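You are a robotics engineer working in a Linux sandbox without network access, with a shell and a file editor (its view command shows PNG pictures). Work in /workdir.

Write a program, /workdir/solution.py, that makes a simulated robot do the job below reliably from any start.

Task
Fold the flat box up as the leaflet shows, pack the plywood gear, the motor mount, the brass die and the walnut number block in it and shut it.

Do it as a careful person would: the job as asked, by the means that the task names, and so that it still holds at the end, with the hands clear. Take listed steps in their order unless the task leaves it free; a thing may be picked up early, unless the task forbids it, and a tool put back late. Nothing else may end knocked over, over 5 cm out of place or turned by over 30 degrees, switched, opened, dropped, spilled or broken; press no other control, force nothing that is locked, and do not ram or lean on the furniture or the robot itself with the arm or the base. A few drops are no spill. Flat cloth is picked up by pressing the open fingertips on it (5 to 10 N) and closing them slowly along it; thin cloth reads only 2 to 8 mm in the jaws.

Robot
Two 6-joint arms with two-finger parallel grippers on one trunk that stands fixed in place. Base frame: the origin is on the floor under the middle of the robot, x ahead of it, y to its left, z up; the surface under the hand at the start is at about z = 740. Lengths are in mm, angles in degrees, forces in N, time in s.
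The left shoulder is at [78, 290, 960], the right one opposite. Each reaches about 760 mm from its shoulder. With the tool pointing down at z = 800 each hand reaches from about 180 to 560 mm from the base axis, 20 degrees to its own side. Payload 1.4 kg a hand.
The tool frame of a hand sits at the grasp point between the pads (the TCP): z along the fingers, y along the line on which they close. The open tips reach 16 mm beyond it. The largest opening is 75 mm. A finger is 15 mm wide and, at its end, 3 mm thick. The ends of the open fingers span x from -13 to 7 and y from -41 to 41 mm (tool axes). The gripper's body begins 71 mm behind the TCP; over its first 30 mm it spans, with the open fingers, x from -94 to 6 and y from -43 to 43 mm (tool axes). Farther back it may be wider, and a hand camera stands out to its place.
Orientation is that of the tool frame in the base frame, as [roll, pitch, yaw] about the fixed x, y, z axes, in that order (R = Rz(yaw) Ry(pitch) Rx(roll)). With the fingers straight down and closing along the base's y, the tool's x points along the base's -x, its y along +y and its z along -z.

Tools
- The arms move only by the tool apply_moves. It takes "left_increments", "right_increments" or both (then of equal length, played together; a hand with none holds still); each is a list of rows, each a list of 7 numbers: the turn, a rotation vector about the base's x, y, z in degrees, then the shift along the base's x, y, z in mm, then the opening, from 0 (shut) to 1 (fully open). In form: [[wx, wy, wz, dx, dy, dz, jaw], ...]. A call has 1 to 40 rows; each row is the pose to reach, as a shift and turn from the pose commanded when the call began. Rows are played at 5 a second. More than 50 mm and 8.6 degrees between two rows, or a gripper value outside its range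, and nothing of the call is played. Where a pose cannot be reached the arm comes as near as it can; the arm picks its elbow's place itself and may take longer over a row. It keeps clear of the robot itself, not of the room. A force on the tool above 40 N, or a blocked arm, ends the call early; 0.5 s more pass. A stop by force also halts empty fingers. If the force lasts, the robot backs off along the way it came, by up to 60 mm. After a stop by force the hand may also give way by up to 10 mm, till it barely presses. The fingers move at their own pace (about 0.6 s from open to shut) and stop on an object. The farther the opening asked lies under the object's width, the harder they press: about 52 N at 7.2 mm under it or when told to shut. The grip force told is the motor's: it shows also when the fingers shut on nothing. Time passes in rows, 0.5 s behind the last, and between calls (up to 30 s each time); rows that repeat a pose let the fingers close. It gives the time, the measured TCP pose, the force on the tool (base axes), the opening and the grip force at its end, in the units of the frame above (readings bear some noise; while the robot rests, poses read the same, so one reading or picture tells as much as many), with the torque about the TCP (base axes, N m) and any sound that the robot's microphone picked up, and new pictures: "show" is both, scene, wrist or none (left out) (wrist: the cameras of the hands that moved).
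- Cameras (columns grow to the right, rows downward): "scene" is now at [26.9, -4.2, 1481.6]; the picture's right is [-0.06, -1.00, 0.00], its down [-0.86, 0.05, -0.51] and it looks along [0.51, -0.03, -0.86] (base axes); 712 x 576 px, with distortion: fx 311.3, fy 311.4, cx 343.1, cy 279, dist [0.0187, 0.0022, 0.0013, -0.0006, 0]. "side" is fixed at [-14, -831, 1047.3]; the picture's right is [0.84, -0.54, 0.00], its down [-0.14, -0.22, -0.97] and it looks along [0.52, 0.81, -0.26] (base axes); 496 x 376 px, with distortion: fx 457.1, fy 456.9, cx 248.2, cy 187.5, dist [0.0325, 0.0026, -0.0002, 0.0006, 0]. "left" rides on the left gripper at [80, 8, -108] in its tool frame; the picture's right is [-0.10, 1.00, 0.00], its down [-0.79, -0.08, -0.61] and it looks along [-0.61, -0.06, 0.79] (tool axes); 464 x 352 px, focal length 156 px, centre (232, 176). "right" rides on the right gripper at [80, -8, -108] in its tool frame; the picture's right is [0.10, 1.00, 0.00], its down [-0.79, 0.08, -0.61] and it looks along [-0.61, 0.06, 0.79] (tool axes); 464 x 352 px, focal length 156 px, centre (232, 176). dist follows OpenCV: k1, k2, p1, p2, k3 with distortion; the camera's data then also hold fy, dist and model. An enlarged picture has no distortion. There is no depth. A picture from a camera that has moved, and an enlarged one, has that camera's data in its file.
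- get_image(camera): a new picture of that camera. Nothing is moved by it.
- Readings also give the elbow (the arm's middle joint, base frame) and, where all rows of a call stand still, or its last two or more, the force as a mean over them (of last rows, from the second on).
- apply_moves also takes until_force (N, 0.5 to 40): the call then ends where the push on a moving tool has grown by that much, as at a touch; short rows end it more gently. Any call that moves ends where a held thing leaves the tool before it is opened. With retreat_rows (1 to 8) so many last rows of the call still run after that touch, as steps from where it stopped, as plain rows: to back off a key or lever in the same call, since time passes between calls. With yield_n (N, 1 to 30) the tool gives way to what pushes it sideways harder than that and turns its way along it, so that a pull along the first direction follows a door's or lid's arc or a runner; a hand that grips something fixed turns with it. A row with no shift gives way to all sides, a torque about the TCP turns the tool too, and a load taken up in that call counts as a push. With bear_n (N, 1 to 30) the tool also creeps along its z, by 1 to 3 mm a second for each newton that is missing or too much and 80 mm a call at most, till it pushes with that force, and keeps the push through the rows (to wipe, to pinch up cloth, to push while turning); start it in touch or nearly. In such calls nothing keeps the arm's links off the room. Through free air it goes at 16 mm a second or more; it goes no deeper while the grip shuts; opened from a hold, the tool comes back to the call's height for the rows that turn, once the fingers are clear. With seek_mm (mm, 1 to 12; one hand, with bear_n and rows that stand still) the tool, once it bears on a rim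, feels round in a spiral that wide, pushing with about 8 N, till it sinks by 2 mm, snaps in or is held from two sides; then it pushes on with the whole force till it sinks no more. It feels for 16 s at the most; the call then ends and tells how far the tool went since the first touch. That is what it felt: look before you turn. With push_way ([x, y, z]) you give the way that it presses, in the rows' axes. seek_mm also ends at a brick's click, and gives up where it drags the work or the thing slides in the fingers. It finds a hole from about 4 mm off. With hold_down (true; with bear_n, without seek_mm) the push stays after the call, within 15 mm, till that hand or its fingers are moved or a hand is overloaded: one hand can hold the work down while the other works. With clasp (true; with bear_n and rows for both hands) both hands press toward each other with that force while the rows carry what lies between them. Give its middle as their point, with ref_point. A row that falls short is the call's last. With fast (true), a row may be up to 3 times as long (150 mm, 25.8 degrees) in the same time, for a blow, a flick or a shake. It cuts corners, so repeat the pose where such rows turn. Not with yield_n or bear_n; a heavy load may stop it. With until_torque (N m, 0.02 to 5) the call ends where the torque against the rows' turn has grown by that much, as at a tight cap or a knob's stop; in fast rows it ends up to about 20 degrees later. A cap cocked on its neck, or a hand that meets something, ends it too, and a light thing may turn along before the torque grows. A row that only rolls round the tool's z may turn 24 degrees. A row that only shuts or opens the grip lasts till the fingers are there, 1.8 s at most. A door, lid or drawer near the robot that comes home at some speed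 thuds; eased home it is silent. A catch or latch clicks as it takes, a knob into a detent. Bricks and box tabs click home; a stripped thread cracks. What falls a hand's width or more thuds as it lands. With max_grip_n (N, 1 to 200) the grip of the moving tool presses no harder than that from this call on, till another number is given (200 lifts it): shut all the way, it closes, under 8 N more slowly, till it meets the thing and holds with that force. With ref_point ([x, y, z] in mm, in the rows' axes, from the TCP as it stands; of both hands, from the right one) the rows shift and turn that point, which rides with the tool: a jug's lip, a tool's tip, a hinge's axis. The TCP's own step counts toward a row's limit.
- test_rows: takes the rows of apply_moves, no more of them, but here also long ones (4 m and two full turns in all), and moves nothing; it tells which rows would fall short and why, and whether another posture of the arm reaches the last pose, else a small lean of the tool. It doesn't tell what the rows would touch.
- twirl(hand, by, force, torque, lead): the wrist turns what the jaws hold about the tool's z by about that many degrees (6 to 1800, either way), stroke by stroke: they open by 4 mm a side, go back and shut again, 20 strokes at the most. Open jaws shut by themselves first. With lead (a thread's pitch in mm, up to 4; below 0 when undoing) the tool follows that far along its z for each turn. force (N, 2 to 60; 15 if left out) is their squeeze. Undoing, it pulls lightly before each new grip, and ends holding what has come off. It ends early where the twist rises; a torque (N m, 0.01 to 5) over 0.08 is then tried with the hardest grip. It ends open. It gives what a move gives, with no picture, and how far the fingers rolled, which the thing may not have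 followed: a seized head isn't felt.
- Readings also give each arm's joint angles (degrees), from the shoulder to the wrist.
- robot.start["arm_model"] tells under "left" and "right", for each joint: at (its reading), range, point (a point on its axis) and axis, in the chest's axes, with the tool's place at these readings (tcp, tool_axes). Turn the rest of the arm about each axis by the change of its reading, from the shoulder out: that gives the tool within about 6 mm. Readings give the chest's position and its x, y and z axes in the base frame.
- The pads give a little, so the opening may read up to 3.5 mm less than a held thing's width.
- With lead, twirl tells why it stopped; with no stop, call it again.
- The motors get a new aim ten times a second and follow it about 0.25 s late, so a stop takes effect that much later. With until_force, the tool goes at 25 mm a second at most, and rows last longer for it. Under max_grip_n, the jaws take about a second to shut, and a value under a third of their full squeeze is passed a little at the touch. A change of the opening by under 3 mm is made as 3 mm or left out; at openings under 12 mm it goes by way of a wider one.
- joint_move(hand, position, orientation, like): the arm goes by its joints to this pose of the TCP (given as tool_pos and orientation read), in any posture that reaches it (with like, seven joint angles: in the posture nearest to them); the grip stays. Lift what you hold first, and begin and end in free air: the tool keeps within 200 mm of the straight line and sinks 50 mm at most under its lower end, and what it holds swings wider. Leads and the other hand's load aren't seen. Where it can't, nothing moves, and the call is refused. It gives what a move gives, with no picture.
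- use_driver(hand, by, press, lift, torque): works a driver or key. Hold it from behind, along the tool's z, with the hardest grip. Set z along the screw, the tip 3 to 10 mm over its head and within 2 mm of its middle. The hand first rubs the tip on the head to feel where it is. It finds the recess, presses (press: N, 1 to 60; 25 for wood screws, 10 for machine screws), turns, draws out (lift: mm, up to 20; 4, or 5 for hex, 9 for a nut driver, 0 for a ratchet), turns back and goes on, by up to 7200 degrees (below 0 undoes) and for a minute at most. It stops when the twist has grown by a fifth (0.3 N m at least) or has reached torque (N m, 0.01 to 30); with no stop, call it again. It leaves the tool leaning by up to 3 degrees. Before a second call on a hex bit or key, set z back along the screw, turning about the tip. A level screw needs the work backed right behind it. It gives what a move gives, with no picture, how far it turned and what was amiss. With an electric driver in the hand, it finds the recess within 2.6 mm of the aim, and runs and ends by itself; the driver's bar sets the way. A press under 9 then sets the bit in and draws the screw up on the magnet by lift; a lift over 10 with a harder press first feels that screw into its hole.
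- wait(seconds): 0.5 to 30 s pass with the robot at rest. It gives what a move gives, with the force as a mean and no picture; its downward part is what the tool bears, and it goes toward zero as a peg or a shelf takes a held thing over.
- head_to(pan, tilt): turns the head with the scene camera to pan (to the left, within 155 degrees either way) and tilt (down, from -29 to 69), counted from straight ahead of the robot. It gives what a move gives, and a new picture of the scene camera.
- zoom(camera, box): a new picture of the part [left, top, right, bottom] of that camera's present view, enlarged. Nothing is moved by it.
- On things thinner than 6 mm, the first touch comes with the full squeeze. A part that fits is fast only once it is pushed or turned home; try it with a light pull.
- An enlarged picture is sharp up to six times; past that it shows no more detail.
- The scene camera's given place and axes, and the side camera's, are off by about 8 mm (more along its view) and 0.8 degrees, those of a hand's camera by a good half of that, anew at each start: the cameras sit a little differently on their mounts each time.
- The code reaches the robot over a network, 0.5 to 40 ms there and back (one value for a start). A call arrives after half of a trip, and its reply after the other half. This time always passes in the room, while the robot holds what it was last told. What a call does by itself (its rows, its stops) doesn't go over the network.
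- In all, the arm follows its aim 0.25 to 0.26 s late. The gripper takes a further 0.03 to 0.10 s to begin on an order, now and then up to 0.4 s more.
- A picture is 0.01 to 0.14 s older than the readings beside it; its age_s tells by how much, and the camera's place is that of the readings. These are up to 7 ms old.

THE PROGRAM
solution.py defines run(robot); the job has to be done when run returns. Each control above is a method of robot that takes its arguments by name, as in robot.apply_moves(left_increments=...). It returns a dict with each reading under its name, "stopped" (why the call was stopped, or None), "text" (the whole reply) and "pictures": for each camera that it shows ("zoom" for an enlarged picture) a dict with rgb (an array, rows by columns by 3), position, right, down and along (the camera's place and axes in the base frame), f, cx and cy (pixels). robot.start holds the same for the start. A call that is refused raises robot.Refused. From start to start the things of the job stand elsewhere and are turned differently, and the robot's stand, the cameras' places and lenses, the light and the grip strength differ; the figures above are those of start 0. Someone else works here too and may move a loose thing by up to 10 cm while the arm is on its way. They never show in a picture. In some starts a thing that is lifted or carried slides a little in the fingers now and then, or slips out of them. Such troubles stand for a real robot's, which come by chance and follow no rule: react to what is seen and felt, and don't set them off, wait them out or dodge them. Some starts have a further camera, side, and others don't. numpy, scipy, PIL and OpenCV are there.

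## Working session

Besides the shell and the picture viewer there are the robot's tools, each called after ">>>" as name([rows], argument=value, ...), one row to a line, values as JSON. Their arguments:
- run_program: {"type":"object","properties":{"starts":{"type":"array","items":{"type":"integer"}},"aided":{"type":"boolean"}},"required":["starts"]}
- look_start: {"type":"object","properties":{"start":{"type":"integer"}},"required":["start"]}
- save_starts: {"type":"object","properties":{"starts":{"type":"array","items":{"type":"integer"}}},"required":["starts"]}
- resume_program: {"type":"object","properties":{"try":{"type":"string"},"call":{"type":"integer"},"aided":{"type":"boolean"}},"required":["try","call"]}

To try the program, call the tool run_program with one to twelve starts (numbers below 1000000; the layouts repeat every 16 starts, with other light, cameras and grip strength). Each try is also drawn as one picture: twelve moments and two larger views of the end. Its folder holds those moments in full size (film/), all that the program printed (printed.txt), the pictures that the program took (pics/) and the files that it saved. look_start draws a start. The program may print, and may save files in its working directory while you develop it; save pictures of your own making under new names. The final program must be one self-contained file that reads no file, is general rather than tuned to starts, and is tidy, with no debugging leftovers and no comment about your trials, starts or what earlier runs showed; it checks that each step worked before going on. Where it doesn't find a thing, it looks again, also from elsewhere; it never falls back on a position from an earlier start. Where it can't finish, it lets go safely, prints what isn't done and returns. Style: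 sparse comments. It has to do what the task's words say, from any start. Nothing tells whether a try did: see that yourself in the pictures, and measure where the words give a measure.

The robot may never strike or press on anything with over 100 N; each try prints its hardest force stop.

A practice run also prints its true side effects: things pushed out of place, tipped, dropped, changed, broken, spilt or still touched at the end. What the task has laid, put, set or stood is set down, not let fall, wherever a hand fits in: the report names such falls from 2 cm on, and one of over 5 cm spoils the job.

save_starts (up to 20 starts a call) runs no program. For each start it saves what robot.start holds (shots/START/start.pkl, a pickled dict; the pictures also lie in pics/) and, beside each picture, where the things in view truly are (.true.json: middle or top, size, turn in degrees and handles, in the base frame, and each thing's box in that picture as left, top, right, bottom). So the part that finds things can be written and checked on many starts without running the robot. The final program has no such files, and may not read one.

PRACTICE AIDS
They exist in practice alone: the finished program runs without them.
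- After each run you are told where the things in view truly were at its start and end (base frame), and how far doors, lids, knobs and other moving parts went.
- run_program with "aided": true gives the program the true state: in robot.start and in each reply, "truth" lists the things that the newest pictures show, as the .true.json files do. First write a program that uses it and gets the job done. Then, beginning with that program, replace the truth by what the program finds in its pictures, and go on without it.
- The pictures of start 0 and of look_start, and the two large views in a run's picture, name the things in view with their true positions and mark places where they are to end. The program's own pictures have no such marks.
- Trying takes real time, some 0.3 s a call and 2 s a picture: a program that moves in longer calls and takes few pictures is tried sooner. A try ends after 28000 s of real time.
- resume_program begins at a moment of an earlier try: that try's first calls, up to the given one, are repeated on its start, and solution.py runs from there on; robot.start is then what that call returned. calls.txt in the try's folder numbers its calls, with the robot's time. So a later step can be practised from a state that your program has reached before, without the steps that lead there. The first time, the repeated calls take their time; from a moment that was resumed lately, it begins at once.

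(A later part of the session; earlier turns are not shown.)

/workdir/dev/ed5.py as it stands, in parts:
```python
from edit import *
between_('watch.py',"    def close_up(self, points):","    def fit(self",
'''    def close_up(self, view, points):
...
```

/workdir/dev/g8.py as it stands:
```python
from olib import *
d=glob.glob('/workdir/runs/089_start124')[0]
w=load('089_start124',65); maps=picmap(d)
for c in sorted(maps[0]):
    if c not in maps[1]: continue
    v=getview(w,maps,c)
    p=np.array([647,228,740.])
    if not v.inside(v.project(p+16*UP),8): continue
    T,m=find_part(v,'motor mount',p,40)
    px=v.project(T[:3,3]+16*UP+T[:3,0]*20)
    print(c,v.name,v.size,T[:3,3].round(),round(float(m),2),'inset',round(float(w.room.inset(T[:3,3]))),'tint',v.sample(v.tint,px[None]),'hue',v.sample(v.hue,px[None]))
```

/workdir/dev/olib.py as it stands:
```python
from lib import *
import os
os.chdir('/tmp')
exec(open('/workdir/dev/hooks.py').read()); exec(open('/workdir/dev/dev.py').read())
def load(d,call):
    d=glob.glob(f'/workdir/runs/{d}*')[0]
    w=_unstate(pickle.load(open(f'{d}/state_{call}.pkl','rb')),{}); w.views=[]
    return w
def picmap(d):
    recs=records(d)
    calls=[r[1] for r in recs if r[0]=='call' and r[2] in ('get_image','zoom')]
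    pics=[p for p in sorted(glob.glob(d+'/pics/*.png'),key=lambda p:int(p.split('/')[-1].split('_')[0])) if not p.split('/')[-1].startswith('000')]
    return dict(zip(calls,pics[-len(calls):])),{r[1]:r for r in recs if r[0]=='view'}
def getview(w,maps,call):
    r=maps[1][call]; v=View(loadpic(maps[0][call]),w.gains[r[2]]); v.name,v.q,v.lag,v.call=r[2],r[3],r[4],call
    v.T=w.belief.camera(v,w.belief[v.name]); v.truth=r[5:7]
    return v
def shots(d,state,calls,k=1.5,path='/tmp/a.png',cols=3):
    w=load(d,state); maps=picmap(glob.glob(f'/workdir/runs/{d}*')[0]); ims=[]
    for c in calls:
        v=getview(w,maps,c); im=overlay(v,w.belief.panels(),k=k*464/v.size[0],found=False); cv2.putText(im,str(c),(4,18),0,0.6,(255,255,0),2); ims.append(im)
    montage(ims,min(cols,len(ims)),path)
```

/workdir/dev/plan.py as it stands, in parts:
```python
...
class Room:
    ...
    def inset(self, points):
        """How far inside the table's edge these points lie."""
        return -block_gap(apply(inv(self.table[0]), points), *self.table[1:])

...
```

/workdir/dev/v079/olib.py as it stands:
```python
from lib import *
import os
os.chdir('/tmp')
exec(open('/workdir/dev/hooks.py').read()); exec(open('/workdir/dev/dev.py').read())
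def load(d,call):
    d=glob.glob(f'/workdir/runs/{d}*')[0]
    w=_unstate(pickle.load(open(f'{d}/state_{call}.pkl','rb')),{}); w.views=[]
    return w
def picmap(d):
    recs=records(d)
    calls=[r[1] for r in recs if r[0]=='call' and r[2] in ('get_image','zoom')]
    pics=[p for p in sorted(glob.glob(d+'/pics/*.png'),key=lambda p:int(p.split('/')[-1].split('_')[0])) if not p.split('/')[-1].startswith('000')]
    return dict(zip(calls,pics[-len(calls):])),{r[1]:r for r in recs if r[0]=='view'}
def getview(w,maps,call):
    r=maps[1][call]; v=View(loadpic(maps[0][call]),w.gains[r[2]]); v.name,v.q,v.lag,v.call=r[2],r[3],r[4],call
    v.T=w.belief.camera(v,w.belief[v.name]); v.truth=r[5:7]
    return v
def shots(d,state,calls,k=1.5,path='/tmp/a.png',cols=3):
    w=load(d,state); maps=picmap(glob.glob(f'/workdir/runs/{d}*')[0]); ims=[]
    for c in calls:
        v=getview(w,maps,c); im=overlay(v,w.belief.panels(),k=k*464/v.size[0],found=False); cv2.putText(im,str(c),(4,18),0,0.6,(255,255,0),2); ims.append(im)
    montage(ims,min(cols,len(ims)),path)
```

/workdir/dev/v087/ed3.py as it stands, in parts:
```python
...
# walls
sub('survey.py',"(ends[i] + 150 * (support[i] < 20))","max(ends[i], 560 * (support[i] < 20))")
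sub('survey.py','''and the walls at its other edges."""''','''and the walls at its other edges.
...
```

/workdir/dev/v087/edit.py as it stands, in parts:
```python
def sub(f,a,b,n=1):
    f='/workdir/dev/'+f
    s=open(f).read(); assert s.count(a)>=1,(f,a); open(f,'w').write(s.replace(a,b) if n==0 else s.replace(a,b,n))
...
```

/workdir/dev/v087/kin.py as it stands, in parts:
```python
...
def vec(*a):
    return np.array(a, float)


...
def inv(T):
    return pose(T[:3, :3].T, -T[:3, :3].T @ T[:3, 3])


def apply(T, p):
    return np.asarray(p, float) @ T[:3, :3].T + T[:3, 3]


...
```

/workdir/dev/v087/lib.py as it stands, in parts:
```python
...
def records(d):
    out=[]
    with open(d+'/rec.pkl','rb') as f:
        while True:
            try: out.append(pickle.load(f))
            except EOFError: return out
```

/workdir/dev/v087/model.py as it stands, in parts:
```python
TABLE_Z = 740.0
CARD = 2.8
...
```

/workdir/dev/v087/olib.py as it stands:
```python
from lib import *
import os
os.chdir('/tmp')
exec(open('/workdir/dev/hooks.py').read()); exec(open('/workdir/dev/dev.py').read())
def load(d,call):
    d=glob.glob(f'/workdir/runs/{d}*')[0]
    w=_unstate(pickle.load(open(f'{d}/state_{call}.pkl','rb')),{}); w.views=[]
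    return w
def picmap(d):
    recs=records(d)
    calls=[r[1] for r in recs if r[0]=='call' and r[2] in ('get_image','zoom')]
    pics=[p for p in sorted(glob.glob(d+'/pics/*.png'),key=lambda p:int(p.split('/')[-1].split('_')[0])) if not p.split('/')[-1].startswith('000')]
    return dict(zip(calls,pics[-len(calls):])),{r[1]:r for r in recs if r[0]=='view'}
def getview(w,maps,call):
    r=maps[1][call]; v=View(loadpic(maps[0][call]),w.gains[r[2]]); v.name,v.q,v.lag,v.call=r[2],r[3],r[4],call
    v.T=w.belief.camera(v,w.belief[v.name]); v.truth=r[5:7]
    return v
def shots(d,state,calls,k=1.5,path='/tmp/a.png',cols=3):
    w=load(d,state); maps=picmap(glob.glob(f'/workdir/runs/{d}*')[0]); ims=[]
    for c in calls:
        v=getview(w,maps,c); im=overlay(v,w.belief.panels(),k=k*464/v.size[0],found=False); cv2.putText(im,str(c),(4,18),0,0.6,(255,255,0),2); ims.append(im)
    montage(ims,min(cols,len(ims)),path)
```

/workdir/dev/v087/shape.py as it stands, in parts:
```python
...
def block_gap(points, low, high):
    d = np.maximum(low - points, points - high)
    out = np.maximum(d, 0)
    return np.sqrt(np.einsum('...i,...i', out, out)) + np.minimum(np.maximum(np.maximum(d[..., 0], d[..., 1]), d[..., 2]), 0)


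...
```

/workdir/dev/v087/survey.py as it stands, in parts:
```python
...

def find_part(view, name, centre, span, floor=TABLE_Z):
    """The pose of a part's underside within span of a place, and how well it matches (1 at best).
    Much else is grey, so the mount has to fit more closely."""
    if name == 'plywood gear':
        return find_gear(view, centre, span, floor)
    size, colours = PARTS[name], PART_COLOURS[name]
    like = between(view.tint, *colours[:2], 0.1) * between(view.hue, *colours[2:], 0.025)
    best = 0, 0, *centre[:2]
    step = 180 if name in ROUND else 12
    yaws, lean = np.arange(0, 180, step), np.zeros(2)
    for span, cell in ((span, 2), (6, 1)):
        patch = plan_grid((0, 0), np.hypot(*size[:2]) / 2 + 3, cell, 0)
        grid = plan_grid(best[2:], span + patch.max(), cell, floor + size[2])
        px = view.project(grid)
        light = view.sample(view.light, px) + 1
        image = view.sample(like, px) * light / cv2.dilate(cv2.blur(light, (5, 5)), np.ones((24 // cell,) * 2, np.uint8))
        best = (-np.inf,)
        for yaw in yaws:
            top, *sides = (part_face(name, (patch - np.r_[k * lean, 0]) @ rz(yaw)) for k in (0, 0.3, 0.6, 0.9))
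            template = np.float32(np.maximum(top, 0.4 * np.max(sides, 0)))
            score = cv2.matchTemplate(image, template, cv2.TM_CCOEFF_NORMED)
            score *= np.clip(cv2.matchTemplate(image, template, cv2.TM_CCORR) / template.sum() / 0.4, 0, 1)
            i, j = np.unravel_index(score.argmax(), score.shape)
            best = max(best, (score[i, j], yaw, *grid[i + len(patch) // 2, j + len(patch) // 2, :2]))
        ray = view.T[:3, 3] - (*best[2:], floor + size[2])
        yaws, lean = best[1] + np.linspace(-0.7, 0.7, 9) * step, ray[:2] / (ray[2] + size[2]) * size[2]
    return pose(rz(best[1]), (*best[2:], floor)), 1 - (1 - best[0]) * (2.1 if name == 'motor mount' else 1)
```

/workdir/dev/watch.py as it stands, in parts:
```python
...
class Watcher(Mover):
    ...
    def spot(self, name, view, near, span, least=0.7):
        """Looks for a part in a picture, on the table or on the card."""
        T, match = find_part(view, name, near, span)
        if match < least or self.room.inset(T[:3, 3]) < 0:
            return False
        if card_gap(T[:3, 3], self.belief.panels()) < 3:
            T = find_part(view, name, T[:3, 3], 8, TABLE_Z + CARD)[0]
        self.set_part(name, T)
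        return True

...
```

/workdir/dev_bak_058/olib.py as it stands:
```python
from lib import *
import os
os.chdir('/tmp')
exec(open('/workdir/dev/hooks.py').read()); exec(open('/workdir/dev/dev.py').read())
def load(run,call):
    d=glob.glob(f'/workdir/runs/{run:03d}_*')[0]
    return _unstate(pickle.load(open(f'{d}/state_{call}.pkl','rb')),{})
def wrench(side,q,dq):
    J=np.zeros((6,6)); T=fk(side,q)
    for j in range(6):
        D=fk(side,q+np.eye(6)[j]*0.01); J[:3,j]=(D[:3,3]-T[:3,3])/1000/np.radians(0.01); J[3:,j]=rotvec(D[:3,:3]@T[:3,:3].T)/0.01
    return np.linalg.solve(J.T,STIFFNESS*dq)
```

```bash
cd /workdir/dev; cat hooks.py; cat edit.py; sed -n 1,66p plan.py
```

```text
import pickle, os, time, sys, traceback
from PIL import Image
np.set_printoptions(precision=1, suppress=True, linewidth=200)
_OUT = open('log.txt', 'w')
_T0 = time.time()
SHORT = {'right side': 'side+', 'left side': 'side-', 'right front ear': 'front_ear+', 'left front ear': 'front_ear-',
         'right back ear': 'back_ear+', 'left back ear': 'back_ear-', 'front wall': 'front', 'wall top': 'top',
         'inner wall': 'inner', 'back wall': 'back', 'lid': 'lid', 'lid flap': 'flap', 'right lid wing': 'wing+',
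         'left lid wing': 'wing-'}
brief = lambda n: n.replace('front_ear', 'fe').replace('back_ear', 'be').replace('side', 's').replace('wing', 'w')


def log(*a):
    print(*a, file=_OUT, flush=True)


class Spy:
    def __init__(self, robot, calls=0):
        self._r, self.start, self.Refused, self.calls, self.t = robot, robot.start, robot.Refused, calls, 0
        self.truth, self.age, self.before = {}, {}, None
        self.take(robot.start)

    def take(self, r):
        self.t = r.get('t') or self.t
        self.fresh = {t['name']: t for t in r.get('truth', [])}
        self.truth.update(self.fresh)
        self.age.update(dict.fromkeys(self.fresh, self.calls))
        for l in r['text'].split('\n'):
            if not l.startswith(('t:', 'left_', 'right_', 'chest', 'head', 'taken', 'stops so', 'truth')) and 'joints allow' not in l and 'times;' not in l and 'left the tool' not in l:
                log('      >>', self.calls, re.sub(r'out of reach, approached as far as the arm can|\(the readings.*|\(1 is at the shoulder\)', '', l)[:200])

    def __getattr__(self, name):
        def call(**k):
            self.calls += 1
            r = getattr(self._r, name)(**k)
            record('call', self.calls, name, k, {a: b for a, b in r.items() if a not in ('pictures', 'truth')}, self.before)
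            self.take(r)
            return r
        return call

    def angles(self):
        return {SHORT[n[9:]]: t['now'] for n, t in self.truth.items() if n[9:] in SHORT}

    def box(self):
        b = self.truth.get('flat box')
        return vec(*b['centre'][:2], b['yaw'] - 90) if b else None


def _state(o):
    if type(o).__name__ == 'View':
        return None
    if type(o).__name__ in globals() and hasattr(o, '__dict__') and type(o).__module__ == Spy.__module__:
        return ('obj', type(o).__name__, id(o), {k: _state(v) for k, v in o.__dict__.items() if k not in ('robot', 'reply', 'views') and not callable(v)})
    if type(o) is dict:
        return {k: _state(v) for k, v in o.items()}
    return o


def _unstate(o, seen):
    if isinstance(o, tuple) and len(o) == 4 and isinstance(o[0], str) and o[0] == 'obj':
        if o[2] not in seen:
            seen[o[2]] = object.__new__(globals()[o[1]])
            seen[o[2]].__dict__.update({k: _unstate(v, seen) for k, v in o[3].items()})
        return seen[o[2]]
    if type(o) is dict:
        return {k: _unstate(v, seen) for k, v in o.items()}
    return o


def save(rig):
    pickle.dump(_state(rig), open(f'state_{rig.robot.calls}.pkl', 'wb'))


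def restore(robot):
    import base64, zlib
    rigs = [(_unstate(pickle.loads(zlib.decompress(base64.b64decode(s))), {}), c) for c, s in SAVES]
    rig, SAVED_CALL = min(rigs, key=lambda r: sum(np.abs(a.q - np.delete(robot.start[s + '_joint angles'], 2)).sum() for s, a in r[0].arms.items()))
    rig.robot, rig.reply, rig.views = Spy(robot, SAVED_CALL), robot.start, []
    rig.wide = rig.picture('scene')
    return rig


_SHOTS = [0]


def snap(rig, tag, point=(0, 0, 30), half=170, cams=('side', 'scene')):
    """Development close-ups of a point given in the box's frame."""
    X = apply(rig.belief.box(), point)
    for cam in cams:
        try:
            if cam in SIGN:
                p = rig.robot.get_image(camera=cam)['pictures'][cam]
            else:
                if cam not in rig.robot.start['pictures']:
                    rig.robot.start['pictures'][cam] = rig.robot.get_image(camera=cam)['pictures'][cam]
                v = View(rig.robot.start['pictures'][cam])
                c = v.project(X); h = half * v.f[0] / apply(inv(v.T), X)[2]; k = v.size[1] / v.size[0]
                box = [max(0, c[0] - h), max(0, c[1] - h * k), min(v.size[0], c[0] + h), min(v.size[1], c[1] + h * k)]
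                p = rig.robot.zoom(camera=cam, box=[int(b) for b in box])['pictures']['zoom']
        except rig.robot.Refused:
            continue
        im = cv2.resize(p['rgb'], (464, 360), interpolation=cv2.INTER_AREA)
        im = np.clip(im * (125.0 / im.mean()), 0, 255).astype(np.uint8)
        cv2.putText(im, tag, (4, 18), 0, 0.6, (255, 255, 0), 2)
        _SHOTS[0] += 1
        Image.fromarray(im).save(f'snap_{_SHOTS[0]:03d}.jpg', quality=90)
def sub(f,a,b,n=1):
    f='/workdir/dev/'+f
    s=open(f).read(); assert s.count(a)>=1,(f,a); open(f,'w').write(s.replace(a,b) if n==0 else s.replace(a,b,n))
def between_(f,a,b,new):
    f='/workdir/dev/'+f
    s=open(f).read(); i=s.index(a); j=s.index(b,i) if b else len(s); open(f,'w').write(s[:i]+new+s[j:])


PANEL_BOUNDS = {name: (outline(name, -CARD / 2).min(0), outline(name, CARD / 2).max(0)) for name in PANELS}
PARKS = [vec(a, b, c, d, 90, 0) for a in (-5, -25, -45, -70) for b, c, d in ((5, 95, 65), (-20, 90, 70))]


def table_slack(balls, part=np.s_[:]):
    """Clearance beyond what is needed, in mm, as in the two below."""
    height = balls[..., 2] - RADII[part] - TABLE_Z
    return np.where(IS_TIP[part], 8 * (height + 2.5), np.where(IS_FINGER[part], 4 * height, height - 10)).min(-1)


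def box_slack(balls, panels, touched=(), part=np.s_[:], keen=4):
    slack = 99
    for name, T in panels.items():
        gap = block_gap(seen_from(T, balls), *PANEL_BOUNDS[name]) - RADII[part]
        near = 99 if name in touched else keen * (gap - 0.5)
        slack = np.minimum(slack, np.where(IS_FINGER[part], near, gap - 5).min(-1))
    return slack


def card_gap(points, panels):
    return np.min([block_gap(apply(inv(T), points), *PANEL_BOUNDS[name]) for name, T in panels.items()], 0)


def shapes_of(angles, changes):
    """Each panel's poses in the box's frame, for a list of changes to the angles."""
    series = {name: np.array([change.get(name, angles.get(name, 0)) for change in changes]) for name in CREASES}
    return panel_poses(np.tile(np.eye(4), (len(changes), 1, 1)), series)


class Stroke:
    """Ways of doing one thing with one hand, in the box's frame: tool poses [way, step], and for
    each step the opening, the downward push and the box's shape. Ways that foul the box are dropped."""

    def __init__(self, T, opening, shapes, press=0.0, touched=(), cost=0.0):
        self.opening, self.press = (np.broadcast_to(a, T.shape[1]).astype(float) for a in (opening, press))
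        self.shapes = shapes
        balls = hand_balls(T, self.opening)
        slack = np.minimum(table_slack(balls + FLOOR_Z * UP, HAND), box_slack(balls, shapes, touched, HAND)).min(1)
        keep = slack > 0
        self.T, self.slack, self.cost = T[keep], slack[keep], np.broadcast_to(cost, len(T))[keep]


class Way:
    """One of a stroke's ways, by one hand."""

    def __init__(self, stroke, side, index, score, q, balls):
        self.side, self.score, self.q, self.balls = side, score, q, balls
        self.T, self.opening, self.pushes = stroke.T[index], stroke.opening, -np.outer(stroke.press, UP)


class Room:
    """What stands round the box, as blocks (pose, low corner, high corner)."""
    margin = 10

    def __init__(self):
        self.blocks, self.table = {}, None
        self.doubt, self.chance = 0, np.random.default_rng(5)

    @contextmanager
    def without(self, names):
        blocks = {name: self.blocks.pop(name) for name in names if name in self.blocks}
        yield
        self.blocks.update(blocks)
```

```bash
cd /workdir/dev; sed -n 14,78p pack.py; cat main.py
```

```text
def rake_stroke(angles, name, part, pulls, costs):
    """The shut fingers reach out over a part, hook its far edge or its hole, and draw it along the table."""
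    R, half = leanings(66, 30000, 4)[0], PARTS[name] / 2
    pull, cost = np.resize(pulls, (len(R), 3)), np.resize(costs, len(R))
    way = pull / np.linalg.norm(pull, axis=1, keepdims=True)
    outward = -(R[:, :2, 2] * way[:, :2]).sum(1) > np.maximum(0.87 * np.linalg.norm(R[:, :2, 2], axis=1), 0.3)
    R, pull, cost, way = R[outward], pull[outward], cost[outward], way[outward] @ part[:3, :3]
    beyond = 12 + (half[0] + 0 * way[:, 0] if name in ROUND else (half[:2] / (np.abs(way[:, :2]) + 1e-6)).min(1))
    beyond[::2] *= name != 'motor mount'
    tip = -way * beyond[:, None]
    points = SHUT_FINGERS @ np.swapaxes(part[:3, :3].T @ R, 1, 2) + tip[:, None]
    radius = np.hypot(points[..., 0], points[..., 1])
    over = radius < half[0] + 2 if name in ROUND else (np.abs(points[..., :2]) < half[:2]).all(-1) & (radius > 11 * (name == 'motor mount'))
    depth = np.minimum(np.where(over, points[..., 2], 99).min(1) - lowest_tip(R), 11)
    T = tip_poses(R, apply(part, tip + (2 * half[2] - depth - lowest_tip(R))[:, None] * UP))
    T = np.stack([lifted(T, z * UP + k * pull) for z, k in ((50, 0), (9, 0), (3, 0), (0, 0), (0, 0), (0, 1), (0, 1), (6, 0.9), (50, 0.9))], 1)
    cost += (11 - depth) / 2 + 10 * (1 - np.abs(way).max(1)) * (name not in ROUND)
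    return Stroke(T[depth > 3], 0, shapes_of(angles, [{}]), vec(0, 0, 0, 0, 2, 2, 2, 0, 0), (), cost[depth > 3])


def descent(T):
    return [lifted(T, z * UP) for z in (9, 5, 2, 0, 0)]


def part_rim(name):
    half = PARTS[name] / 2
    if name in ROUND:
        return turns(2, np.arange(0, 360, 30))[:, :, 0] * half[0]
    return half * np.array([(x, y, 0) for x in (-1, 0, 1) for y in (-1, 0, 1)])


def arm_reach(points):
    return np.min([np.linalg.norm((points - arm_root(side))[..., :2], axis=-1) for side in SIGN], 0)


class Packer(Folder):
    placed, missed = False, UP

    def is_packed(self, name):
        return name in self.room.blocks and block_gap(
            apply(inv(self.belief.box()) @ self.part_pose(name), part_rim(name)), PACKING_LOW, PACKING_HIGH).max() < 0

    def picks(self, name, box, angles):
        """Ways of gripping a part, for each tilt of the hand and each of the part's widths."""
        shapes = shapes_of(angles, [{}])
        for pitch in (0, 12, -12, 24, -24, 35, -35, 45, -45):
            for width, yaws in ([(PARTS[name][0], np.arange(0, 360, 7.5))] if name in ROUND else zip(PARTS[name][1::-1], ((0, 180), (90, 270)))):
                T = inv(box) @ self.part_pose(name) @ grasp_poses([(0, 0, 0)], yaws, pitch)[0]
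                stroke = Stroke(np.stack([hover(T, 75), T], 1), min(width + 22, 75), shapes, 0, ('base',), abs(pitch) / 7 + width / 15)
                yield pitch, width, self.room.ways(stroke, box, touched=(name,))

    def transfer_ways(self, name, places, cost, goal=None):
        """The best ways of taking a part and of putting it at any of these places, square to the box.
        With a goal, the hand must get at it again when the box stands open there."""
        box, best = self.belief.box(), (-np.inf, None)
        now = panel_poses(np.eye(4), self.belief.angles())
        later = now if goal is None else panel_poses(inv(box) @ goal, OPEN_BOX)
        shapes = {key: np.stack([now[key]] * 3 + [later[key]]) for key in PANELS}
        yaws = np.arange(0, 360, 22.5 if name in ROUND else 90)
        for pitch, width, picks in self.picks(name, box, self.belief.angles()):
            if not picks or picks[0].score + 14 < best[0]:
                continue
            rims = part_rim(name) @ np.swapaxes(box[:3, :3] @ turns(2, yaws + 90 * (width > PARTS[name][1])), 1, 2)
            gap = self.room.gap(places[:, None, None] + rims + 5 * UP, (name,)).min(-1)


def run(robot):
    worker = Packer(robot)
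    stages = [(worker.survey, 'the box is not folded'), (worker.fold_up, 'the box is not folded'),
              (worker.pack, 'the parts are not all packed'), (worker.close, 'the box is not shut')]
    for stage, undone in stages:
        try:
            worker.persist(stage)
        except Exception as trouble:
            print('Not done: %s, because %s.' % (undone, trouble))
            break
    worker.leave()
```

```bash
cd /workdir/dev; export OMP_NUM_THREADS=1 OPENBLAS_NUM_THREADS=1; mkdir -p v089; cp kin.py shape.py model.py vision.py survey.py belief.py motion.py plan.py watch.py strokes.py fold.py pack.py v089/; cat lib.py; grep -n "'spot'" -B8 -A6 dev.py; python3 - <<'E'
from edit import *
sub('survey.py',"def find_part(view, name, centre, span, floor=TABLE_Z):","def find_part(view, name, centre, span, table, floor=TABLE_Z):")
sub('survey.py',"    Much else is grey, so the mount has to fit more closely.","    Much else is grey, so the mount has to fit more closely, and the walls beyond the table are left out.")
sub('survey.py',"""        best = (-np.inf,)
        for yaw in yaws:""","""        image *= block_gap(apply(inv(table[0]), grid), *table[1:]) < 2
        best = (-np.inf,)
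        for yaw in yaws:""")
sub('watch.py',"find_part(view, name, near, span)","find_part(view, name, near, span, self.room.table)")
sub('watch.py',"find_part(view, name, T[:3, 3], 8, TABLE_Z + CARD)","find_part(view, name, T[:3, 3], 8, self.room.table, TABLE_Z + CARD)")
E
sed -i "s/find_part(v,'motor mount',p,40)/find_part(v,'motor mount',p,40,w.room.table)/" g8.py; python3 g8.py | cut -c1-70 | head -32
```

```text
import sys; sys.path.insert(0,'/workdir/dev')
from off import *
for _f in open('/workdir/dev/modules.txt').read().split():
    exec(compile(open(f'/workdir/dev/{_f}.py').read(),_f+'.py','exec'))
np.set_printoptions(precision=2,suppress=True,linewidth=200)
def overlay(view,poses,k=2,gain=1.4,found=True):
    im=cv2.resize(np.clip(view.rgb*gain,0,255).astype(np.uint8),None,fx=k,fy=k,interpolation=cv2.INTER_CUBIC)
    for n,T in poses.items():
        c=outline(n,CARD/2)
        for a,b in zip(c,np.roll(c,-1,0)):
            X=apply(inv(view.T)@T,np.linspace(a,b,8)); X=X[X[:,2]>20]
            if len(X)>1: cv2.polylines(im,[np.int32(((view.pixels(X)+.5)*k-.5)*16)],False,(255,0,0),1,cv2.LINE_AA,4)
    if found:
      for n,(rim,nor,seen) in getattr(view,'found',{}).items():
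        for s in seen: cv2.circle(im,tuple(np.int32(((s+.5)*k-.5)*16)),24,(0,255,0),-1,cv2.LINE_AA,4)
    return im
def rundir(run,start=''):
    return sorted(glob.glob(f'/workdir/runs/{int(run):03d}_start{start}*'))[0]
def records(d):
    out=[]
    with open(d+'/rec.pkl','rb') as f:
        while True:
            try: out.append(pickle.load(f))
            except EOFError: return out
84-        log('    s%d' % self.robot.calls)
85-
86-    def withdraw(self):
87-        e = sys.exc_info()[1]
88-        if e: log('    MISHAP', str(e)[:150], [f.name for f in traceback.extract_tb(e.__traceback__)][1:])
89-        super().withdraw()
90-
91-    def spot(self, name, view, near, span, *least):
92:        record('spot', view.call, name, view.T, near, span)
93-        ok = super().spot(name, view, near, span, *least)
94-        t = self.robot.truth.get(name)
95-        e = 'e%.0f,%.0f,%.0f tilt %s' % (*(self.part_pose(name)[:2, 3] - t['centre'][:2]), (rotvec(self.part_pose(name)[:3, :3])[2] - t['yaw'] + 90) % 180 - 90 if name not in ROUND else 0, t.get('tilt')) if t and ok else ''
96-        if not self.tries: return ok
97-        log('      spot', view.call, view.name, name.split()[-1], self.part_pose(name)[:2, 3].round() if ok else 'no', e)
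98-        return ok
3 scene (712, 576) [636. 227. 740.] 0.94 inset 21 tint [0.1] hue [0.]
9 right (464, 352) [609. 201. 740.] -0.36 inset 59 tint [-0.1] hue [0.
11 right (464, 352) [669. 198. 740.] 0.11 inset 18 tint [0.] hue [0.]
15 right (464, 352) [615. 195. 740.] -0.32 inset 59 tint [-0.] hue [0.
17 right (464, 352) [613. 255. 740.] -0.05 inset 18 tint [0.1] hue [0.
19 right (464, 352) [613. 255. 740.] -0.05 inset 18 tint [0.1] hue [0.
24 scene (712, 576) [636. 227. 740.] 0.94 inset 21 tint [0.] hue [0.]
28 left (464, 352) [679. 187. 740.] 0.08 inset 19 tint [0.] hue [0.]
36 left (464, 352) [663. 204. 740.] 0.04 inset 18 tint [0.1] hue [0.]
40 left (464, 352) [659. 208. 740.] 0.01 inset 18 tint [0.] hue [-0.]
44 left (464, 352) [679. 188. 740.] 0.31 inset 18 tint [0.1] hue [0.]
45 scene (712, 576) [636. 227. 740.] 0.94 inset 21 tint [0.1] hue [0.]
47 scene (712, 576) [636. 227. 740.] 0.94 inset 21 tint [0.1] hue [0.]
49 right (464, 352) [666. 200. 740.] 0.07 inset 19 tint [0.] hue [0.]
54 right (464, 352) [636. 231. 740.] 0.04 inset 19 tint [0.] hue [0.]
56 scene (712, 576) [636. 227. 740.] 0.94 inset 21 tint [0.1] hue [0.]
59 right (464, 352) [670. 197. 740.] 0.1 inset 18 tint [0.] hue [-0.]
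63 right (464, 352) [628. 240. 740.] -0.02 inset 18 tint [0.] hue [-0.
65 scene (712, 576) [636. 227. 740.] 0.94 inset 21 tint [0.1] hue [0.]
66 scene (712, 576) [636. 227. 740.] 0.94 inset 21 tint [0.1] hue [0.]
70 scene (712, 576) [636. 227. 740.] 0.94 inset 21 tint [0.1] hue [0.]
71 scene (712, 577) [636. 227. 740.] 0.94 inset 21 tint [0.] hue [0.]
74 left (464, 352) [634. 226. 740.] 0.44 inset 23 tint [0.1] hue [0.]
76 scene (712, 576) [636. 227. 740.] 0.94 inset 21 tint [0.1] hue [0.]
77 scene (712, 577) [636. 227. 740.] 0.94 inset 21 tint [0.1] hue [0.]
81 scene (712, 576) [636. 227. 740.] 0.94 inset 21 tint [0.] hue [0.]
82 scene (712, 577) [636. 227. 740.] 0.94 inset 21 tint [0.] hue [0.]
87 scene (712, 576) [636. 227. 740.] 0.94 inset 21 tint [0.] hue [0.]
88 scene (712, 577) [636. 227. 740.] 0.94 inset 21 tint [0.] hue [0.]
92 scene (712, 576) [636. 227. 740.] 0.94 inset 21 tint [0.] hue [0.]
93 scene (712, 577) [636. 227. 740.] 0.94 inset 21 tint [0.] hue [0.]
96 left (464, 352) [635. 226. 740.] 0.41 inset 23 tint [0.1] hue [0.]
```

```bash
cd /workdir/dev; export OMP_NUM_THREADS=1 OPENBLAS_NUM_THREADS=1; cat > g9.py <<'E'
from olib import *
import sys
BIG=(np.eye(4),vec(-9e3,-9e3,-9e3),vec(9e3,9e3,9e3))
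for d in sorted(glob.glob('/workdir/runs/089_start*'))[int(sys.argv[1])::2]:
    run=d.split('/')[-1]
    if run.endswith('124'): continue
    sts=sorted(int(p.split('_')[-1][:-4]) for p in glob.glob(d+'/state_*.pkl'))
    w=load(run,sts[0]); maps=picmap(d); out=[]; n=0
    for r in records(d):
        if r[0]=='spot' and r[1] in maps[0] and r[1] in maps[1] and r[2]!='plywood gear':
            v=getview(w,maps,r[1]); v.T=r[3]
            T0,m0=find_part(v,r[2],r[4],r[5],BIG); T1,m1=find_part(v,r[2],r[4],r[5],w.room.table); n+=1
            dd=np.linalg.norm(T0[:3,3]-T1[:3,3])
            if abs(m0-m1)>0.02 and max(m0,m1)>0.4 or dd>1.5 and max(m0,m1)>0.5: out.append((r[1],v.name,r[2][-5:],round(float(m0),2),round(float(m1),2),int(dd),int(w.room.inset(T1[:3,3]))))
    print(run,n,out,flush=True)
E
(python3 g9.py 0 > /tmp/o0 & python3 g9.py 1 > /tmp/o1; wait); cat /tmp/o0 /tmp/o1
```

```text
089_start114 22 []
089_start116 25 []
089_start118 17 []
089_start121 23 []
089_start126 25 []
089_start115 19 []
089_start117 21 []
089_start120 15 []
089_start123 17 []
089_start125 21 []
089_start138 19 []
```

```bash
cd /workdir/dev; for r in 115 117 121 138; do echo == $r; python3 lg.py 089_start$r | grep -E "MISHAP|force|TROUBLE|^end|relocate" | cut -c1-260; done
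```

```text
== 115
100 t222 relocate prise top  places 45s [(82, 8), (81, 8), (80, 8), (80, 8)]
332 t664 relocate prise flap  places 10s [(130, 11), (122, 11), (122, 11), (118, 11)]
483 t1006 s482 sweep back R 3 16 >> 489 stop r 4 (R hand): 40 N MISHAP stop r 4 (R hand): 40 N ['sweep'] m493 g0 top 70/79! w+ 94/93
496 t1030 s495 sweep back R 5 16 >> 504 stop r 4 (R hand): 40 N MISHAP stop r 4 (R hand): 40 N ['sweep'] m508 g0 front 90/90 top 70/79! lid -0/-1
525 t1096 s524 sweep back R 1 13 >> 532 stop r 4 (R hand): 40 N MISHAP stop r 4 (R hand): 40 N ['sweep'] m536 g0 top 70/78! back 15/17
end 1337.4 { fe+ : 90 back : 88 be- : 93 s- : 90 s+ : 90 inner : 101 top : 78 front : 90 be+ : 92 lid : 92 w- : 95 fe- : 90 flap : 88 w+ : 93} 
== 117
73 t150 s72 prise side- R 15 15 >> 77 stop r 15 (R hand): 40 N MISHAP stop r 15 (R hand): 40 N ['prise'] m79 g0 s- 22/22
100 t200 relocate prise top  places 54s [(158, 15), (87, 8), (87, 8), (86, 8)]
end 1097.9 { fe+ : 90 back : 88 be+ : 90 s+ : 90 lid : 94 w+ : 91 be- : 90 s- : 90 front : 90 top : 79 w- : 94 flap : 86 fe- : 90 inner : 100} 
== 121
93 t200 relocate bend side+  places 79s [(102, 9), (101, 9), (101, 9), (100, 9)]
117 t286 transfer block L 7 8 False @120 L block [472. -43.] e0,-8,-1 MISHAP the block is not in the jaws ['transfer'] @125 L block [443. 9.] e1,-7,-0 m125 g0
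147 t335 s146 bend side+ R 16 8 >> 150 stop r 13 (R hand): 40 N MISHAP stop r 13 (R hand): 40 N ['bend'] m152 g0
261 t583 s260 roll front L -0 7 MISHAP the front wall does not roll over ['roll'] m329 g0 front 50/54 top 30/10! inner 42/58!
463 t889 relocate prise wing+  places 7s [(80, 6), (79, 6), (79, 6), (79, 6)]
627 t1265 s626 shut lid R 15 30 x632 R locT MISHAP the is not as it was ['shut', 'pin', 'arrive'] m635 g0 top 72/79! lid 90/90 w- 81/93!
end 1300.5 { fe+ : 90 s+ : 90 front : 90 back : 87 top : 79 be+ : 90 inner : 100 s- : 90 fe- : 90 be- : 89 flap : 89 lid : 90 w+ : 91 w- : 93} 
== 138
102 t207 relocate bend side+  places 37s [(196, 19), (108, 10), (107, 10), (107, 10)]
151 t344 relocate prise top  places 61s [(188, 19), (188, 19), (99, 10), (31, 4)]
end 1277.1 { fe+ : 90 inner : 100 top : 79 be- : 90 front : 90 s- : 90 back : 88 s+ : 90 w- : 92 lid : 92 fe- : 90 be+ : 89 flap : 88 w+ : 93} 
```

```bash
cd /workdir/dev; export OMP_NUM_THREADS=1 OPENBLAS_NUM_THREADS=1; python3 lg.py 089_start115 470 580 | cut -c1-330; cat calls.py; grep -n "def sweep_stroke" -A32 strokes.py; grep -n "def sweep" -A22 fold.py
```

```text
483 t1006 s482 sweep back R 3 16 >> 489 stop r 4 (R hand): 40 N MISHAP stop r 4 (R hand): 40 N ['sweep'] m493 g0 top 70/79! w+ 94/93
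496 t1030 s495 sweep back R 5 16 >> 504 stop r 4 (R hand): 40 N MISHAP stop r 4 (R hand): 40 N ['sweep'] m508 g0 front 90/90 top 70/79! lid -0/-1
511 t1055 s510 sweep back_ear- R 17 20 m522 g0 top 70/78! be- 100/100
525 t1096 s524 sweep back R 1 13 >> 532 stop r 4 (R hand): 40 N MISHAP stop r 4 (R hand): 40 N ['sweep'] m536 g0 top 70/78! back 15/17
539 t1123 s538 sweep back R 8 17 m550 g0 top 70/78! back 40/91! lid 3/0
552 t1156 pack
553 t1156 transfer gear R 13 16 True @555 R gear [ 239. -605.] e-1,4,0 @566 R gear [423. -92.] e-2,1,0
567 t1192 transfer mount R 9 13 True @569 R mount [ 535. -174.] e-5,3,-1 @578 R mount [366. -16.] e-2,1,-0
579 t1217 transfer block L 5 4 True @581 L block [566. 87.] e-6,3,-0 @591 L block [439. -40.] e-4,1,-0
from olib import *
def show(d,a,b,tipframe=True):
    d=glob.glob(f'/workdir/runs/{d}*')[0]
    states=sorted(int(re.findall(r'(\d+).pkl',f)[0]) for f in glob.glob(d+'/state_*.pkl'))
    w=load(d.split('/')[-1],min([s for s in states if s>=b] or states[-1:]))
    box=None
    for r in records(d):
        if r[0]=='view' and r[1]<=b and r[6] is not None: box=r[6]
        if r[0]!='call' or not a<=r[1]<=b: continue
        _,n,name,k,rep,before=r
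        if name!='apply_moves': 
            if name not in('get_image','zoom'): print(n,name)
            continue
        for side in SIGN:
            rows=k.get(side+'_increments')
            if not rows: continue
            q=np.delete(np.array(rep[side+'_joint angles']),2)
            last=np.array(rows[-1]); C=pose(rot(last[:3])@before[side][:3,:3],before[side][:3,3]+last[3:6])
            lag=q-ik(side,C)[0]
            T=inv(box_pose(*box))@true_tool(side,w.belief[side],q,lag)
            wd=rep[side+'_gripper_width']
            tips=apply(T,[(0,wd/2,16),(0,-wd/2,16)])
            print(n,side[0],len(rows),'w%.0f/%.0f'%(wd,75*last[6]),'g%.0f'%rep[side+'_grip_force'],np.round(tips if wd>3 else tips[0]).astype(int).tolist(),'z',np.round(T[:3,2],2),'F',np.round(rep[side+'_contact_force']).astype(int),'lag',np.round(lag).astype(int),*(['q',np.round(q).astype(int)] if 'q' in sys.argv else []), (rep['stopped'] or '')[:30])
if __name__=='__main__': show(sys.argv[1],int(sys.argv[2]),int(sys.argv[3]))
178:def sweep_stroke(angles, name, spots, changes, back, badness, follow=(0,), tilt=50, away=None):
179-    """The shut fingers push a panel from behind through these changes of the angles, and leave it as it springs back."""
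180-    shapes = shapes_of(angles, [changes[0]] * 2 + changes + [back] * 3)
181-    panel, rng = shapes[name], np.random.default_rng(1)
182-    R = leanings(tilt, 1000)[0]
183-    spot, share = np.array(spots, float)[rng.integers(len(spots), size=len(R))], rng.choice(follow, len(R))
184-    turned = np.cumsum([vec(0, 0, 0)] + [rotvec(b[:3, :3] @ a[:3, :3].T) for a, b in zip(panel, panel[1:])], 0)
185-    turned -= turned[2:-3].mean(0)
186-    along = Rotation.from_rotvec(np.radians(share[:, None, None] * turned).reshape(-1, 3)).as_matrix()
187-    T, touch = against(panel, name, spot[:, None], along.reshape(len(R), -1, 3, 3) @ R[:, None], 1)
188-    for i, off in ((0, 8), (1, 8), (-2, 6), (-1, 6)):
189-        T[:, i] = lifted(T[:, i], -off * panel[i, :3, 2])
190-    T[:, [0, -1]] = lifted(T[:, [0, -1]], away) if away else hover(T[:, [0, -1]], 90)
191-    cost = badness(touch[:, 2:-3]) + 6 * (1 + R[:, 2, 2])
192-    return Stroke(T[cost < 20], 0, shapes, 0, (name,), cost[cost < 20])
193-
194-
195-def hold_stroke(work, low, high, press=18):
196-    """The shut fingers pin the base, clear of the box all through the work."""
197-    R = leanings(45, 900, 2)[0]
198-    T = against(np.eye(4), 'base', np.random.default_rng(3).uniform(low, high, (len(R), 2)), R, -1)[0]
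199-    picks = np.linspace(0, len(work.opening) - 4, 4).astype(int)
200-    T = np.stack([hover(T, 90), lifted(T, 6 * UP)] + [T] * len(picks), 1)
201-    shapes = {key: states[np.r_[0, 0, picks]] for key, states in work.shapes.items()}
202-    return Stroke(T, 0, shapes, [0, 0, 0] + [press] * (len(picks) - 1), ('base',), 10 * (1 + R[:, 2, 2]))
203-
204-
205-def ear_strokes(angles, name, most):
206-    """An ear is pushed low and far from its crease, or its side wall gives way first."""
207-    e, s = (1 if 'front' in name else -1), (1 if name[-1] == '+' else -1)
208-    spots = [(e * u, s * v) for u in (120, 126) for v in (98, 106, 114)]
209-    steps = np.linspace(angles[name], most, int((most - angles[name]) / 14) + 2)
210-    wall = PANELS[name][0]
163:    def sweep(self, way, holder, rests=((-3, 5),), mm=14):
164-        """Does a stroke while the other hand pins the box, with rests (before which step, how long) for the creases to set."""
165-        T, done = self.pin(way, holder), 0
166-        for step, seconds in rests:
167-            self.follow(way.side, T[done:step], way.opening[done:step], mm=mm, max_grip_n=200)
168-            self.robot.wait(seconds=seconds)
169-            done = step
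170-        self.follow(way.side, T[done:], way.opening[done:], mm=mm)
171-        self.unpin(holder)
172-
173-    def lift(self, way, holder):
174-        self.sweep(way, holder, ((-4, 2), (-3, 3)), 20)
175-
176-    def roll(self, way, holder):
177-        side, arm, T = way.side, self.arms[way.side], self.pin(way, holder)
178-        self.follow(side, T[:3], 0, max_grip_n=200)
179-        self.clicks *= self.belief['front'] > 75
180-        try:
181-            for i in range(3, len(T) - 2):
182-                if way.opening[i] and not way.opening[i - 1]:
183-                    self.disturb({name: (angle, 9) for name, angle in rolled(88, self.belief['top'] + self.belief['inner']).items()}, 6)
184-                    self.fit(self.picture(side), (16, 8, 4, 3))
185-                    T = self.belief.box() @ way.T
```

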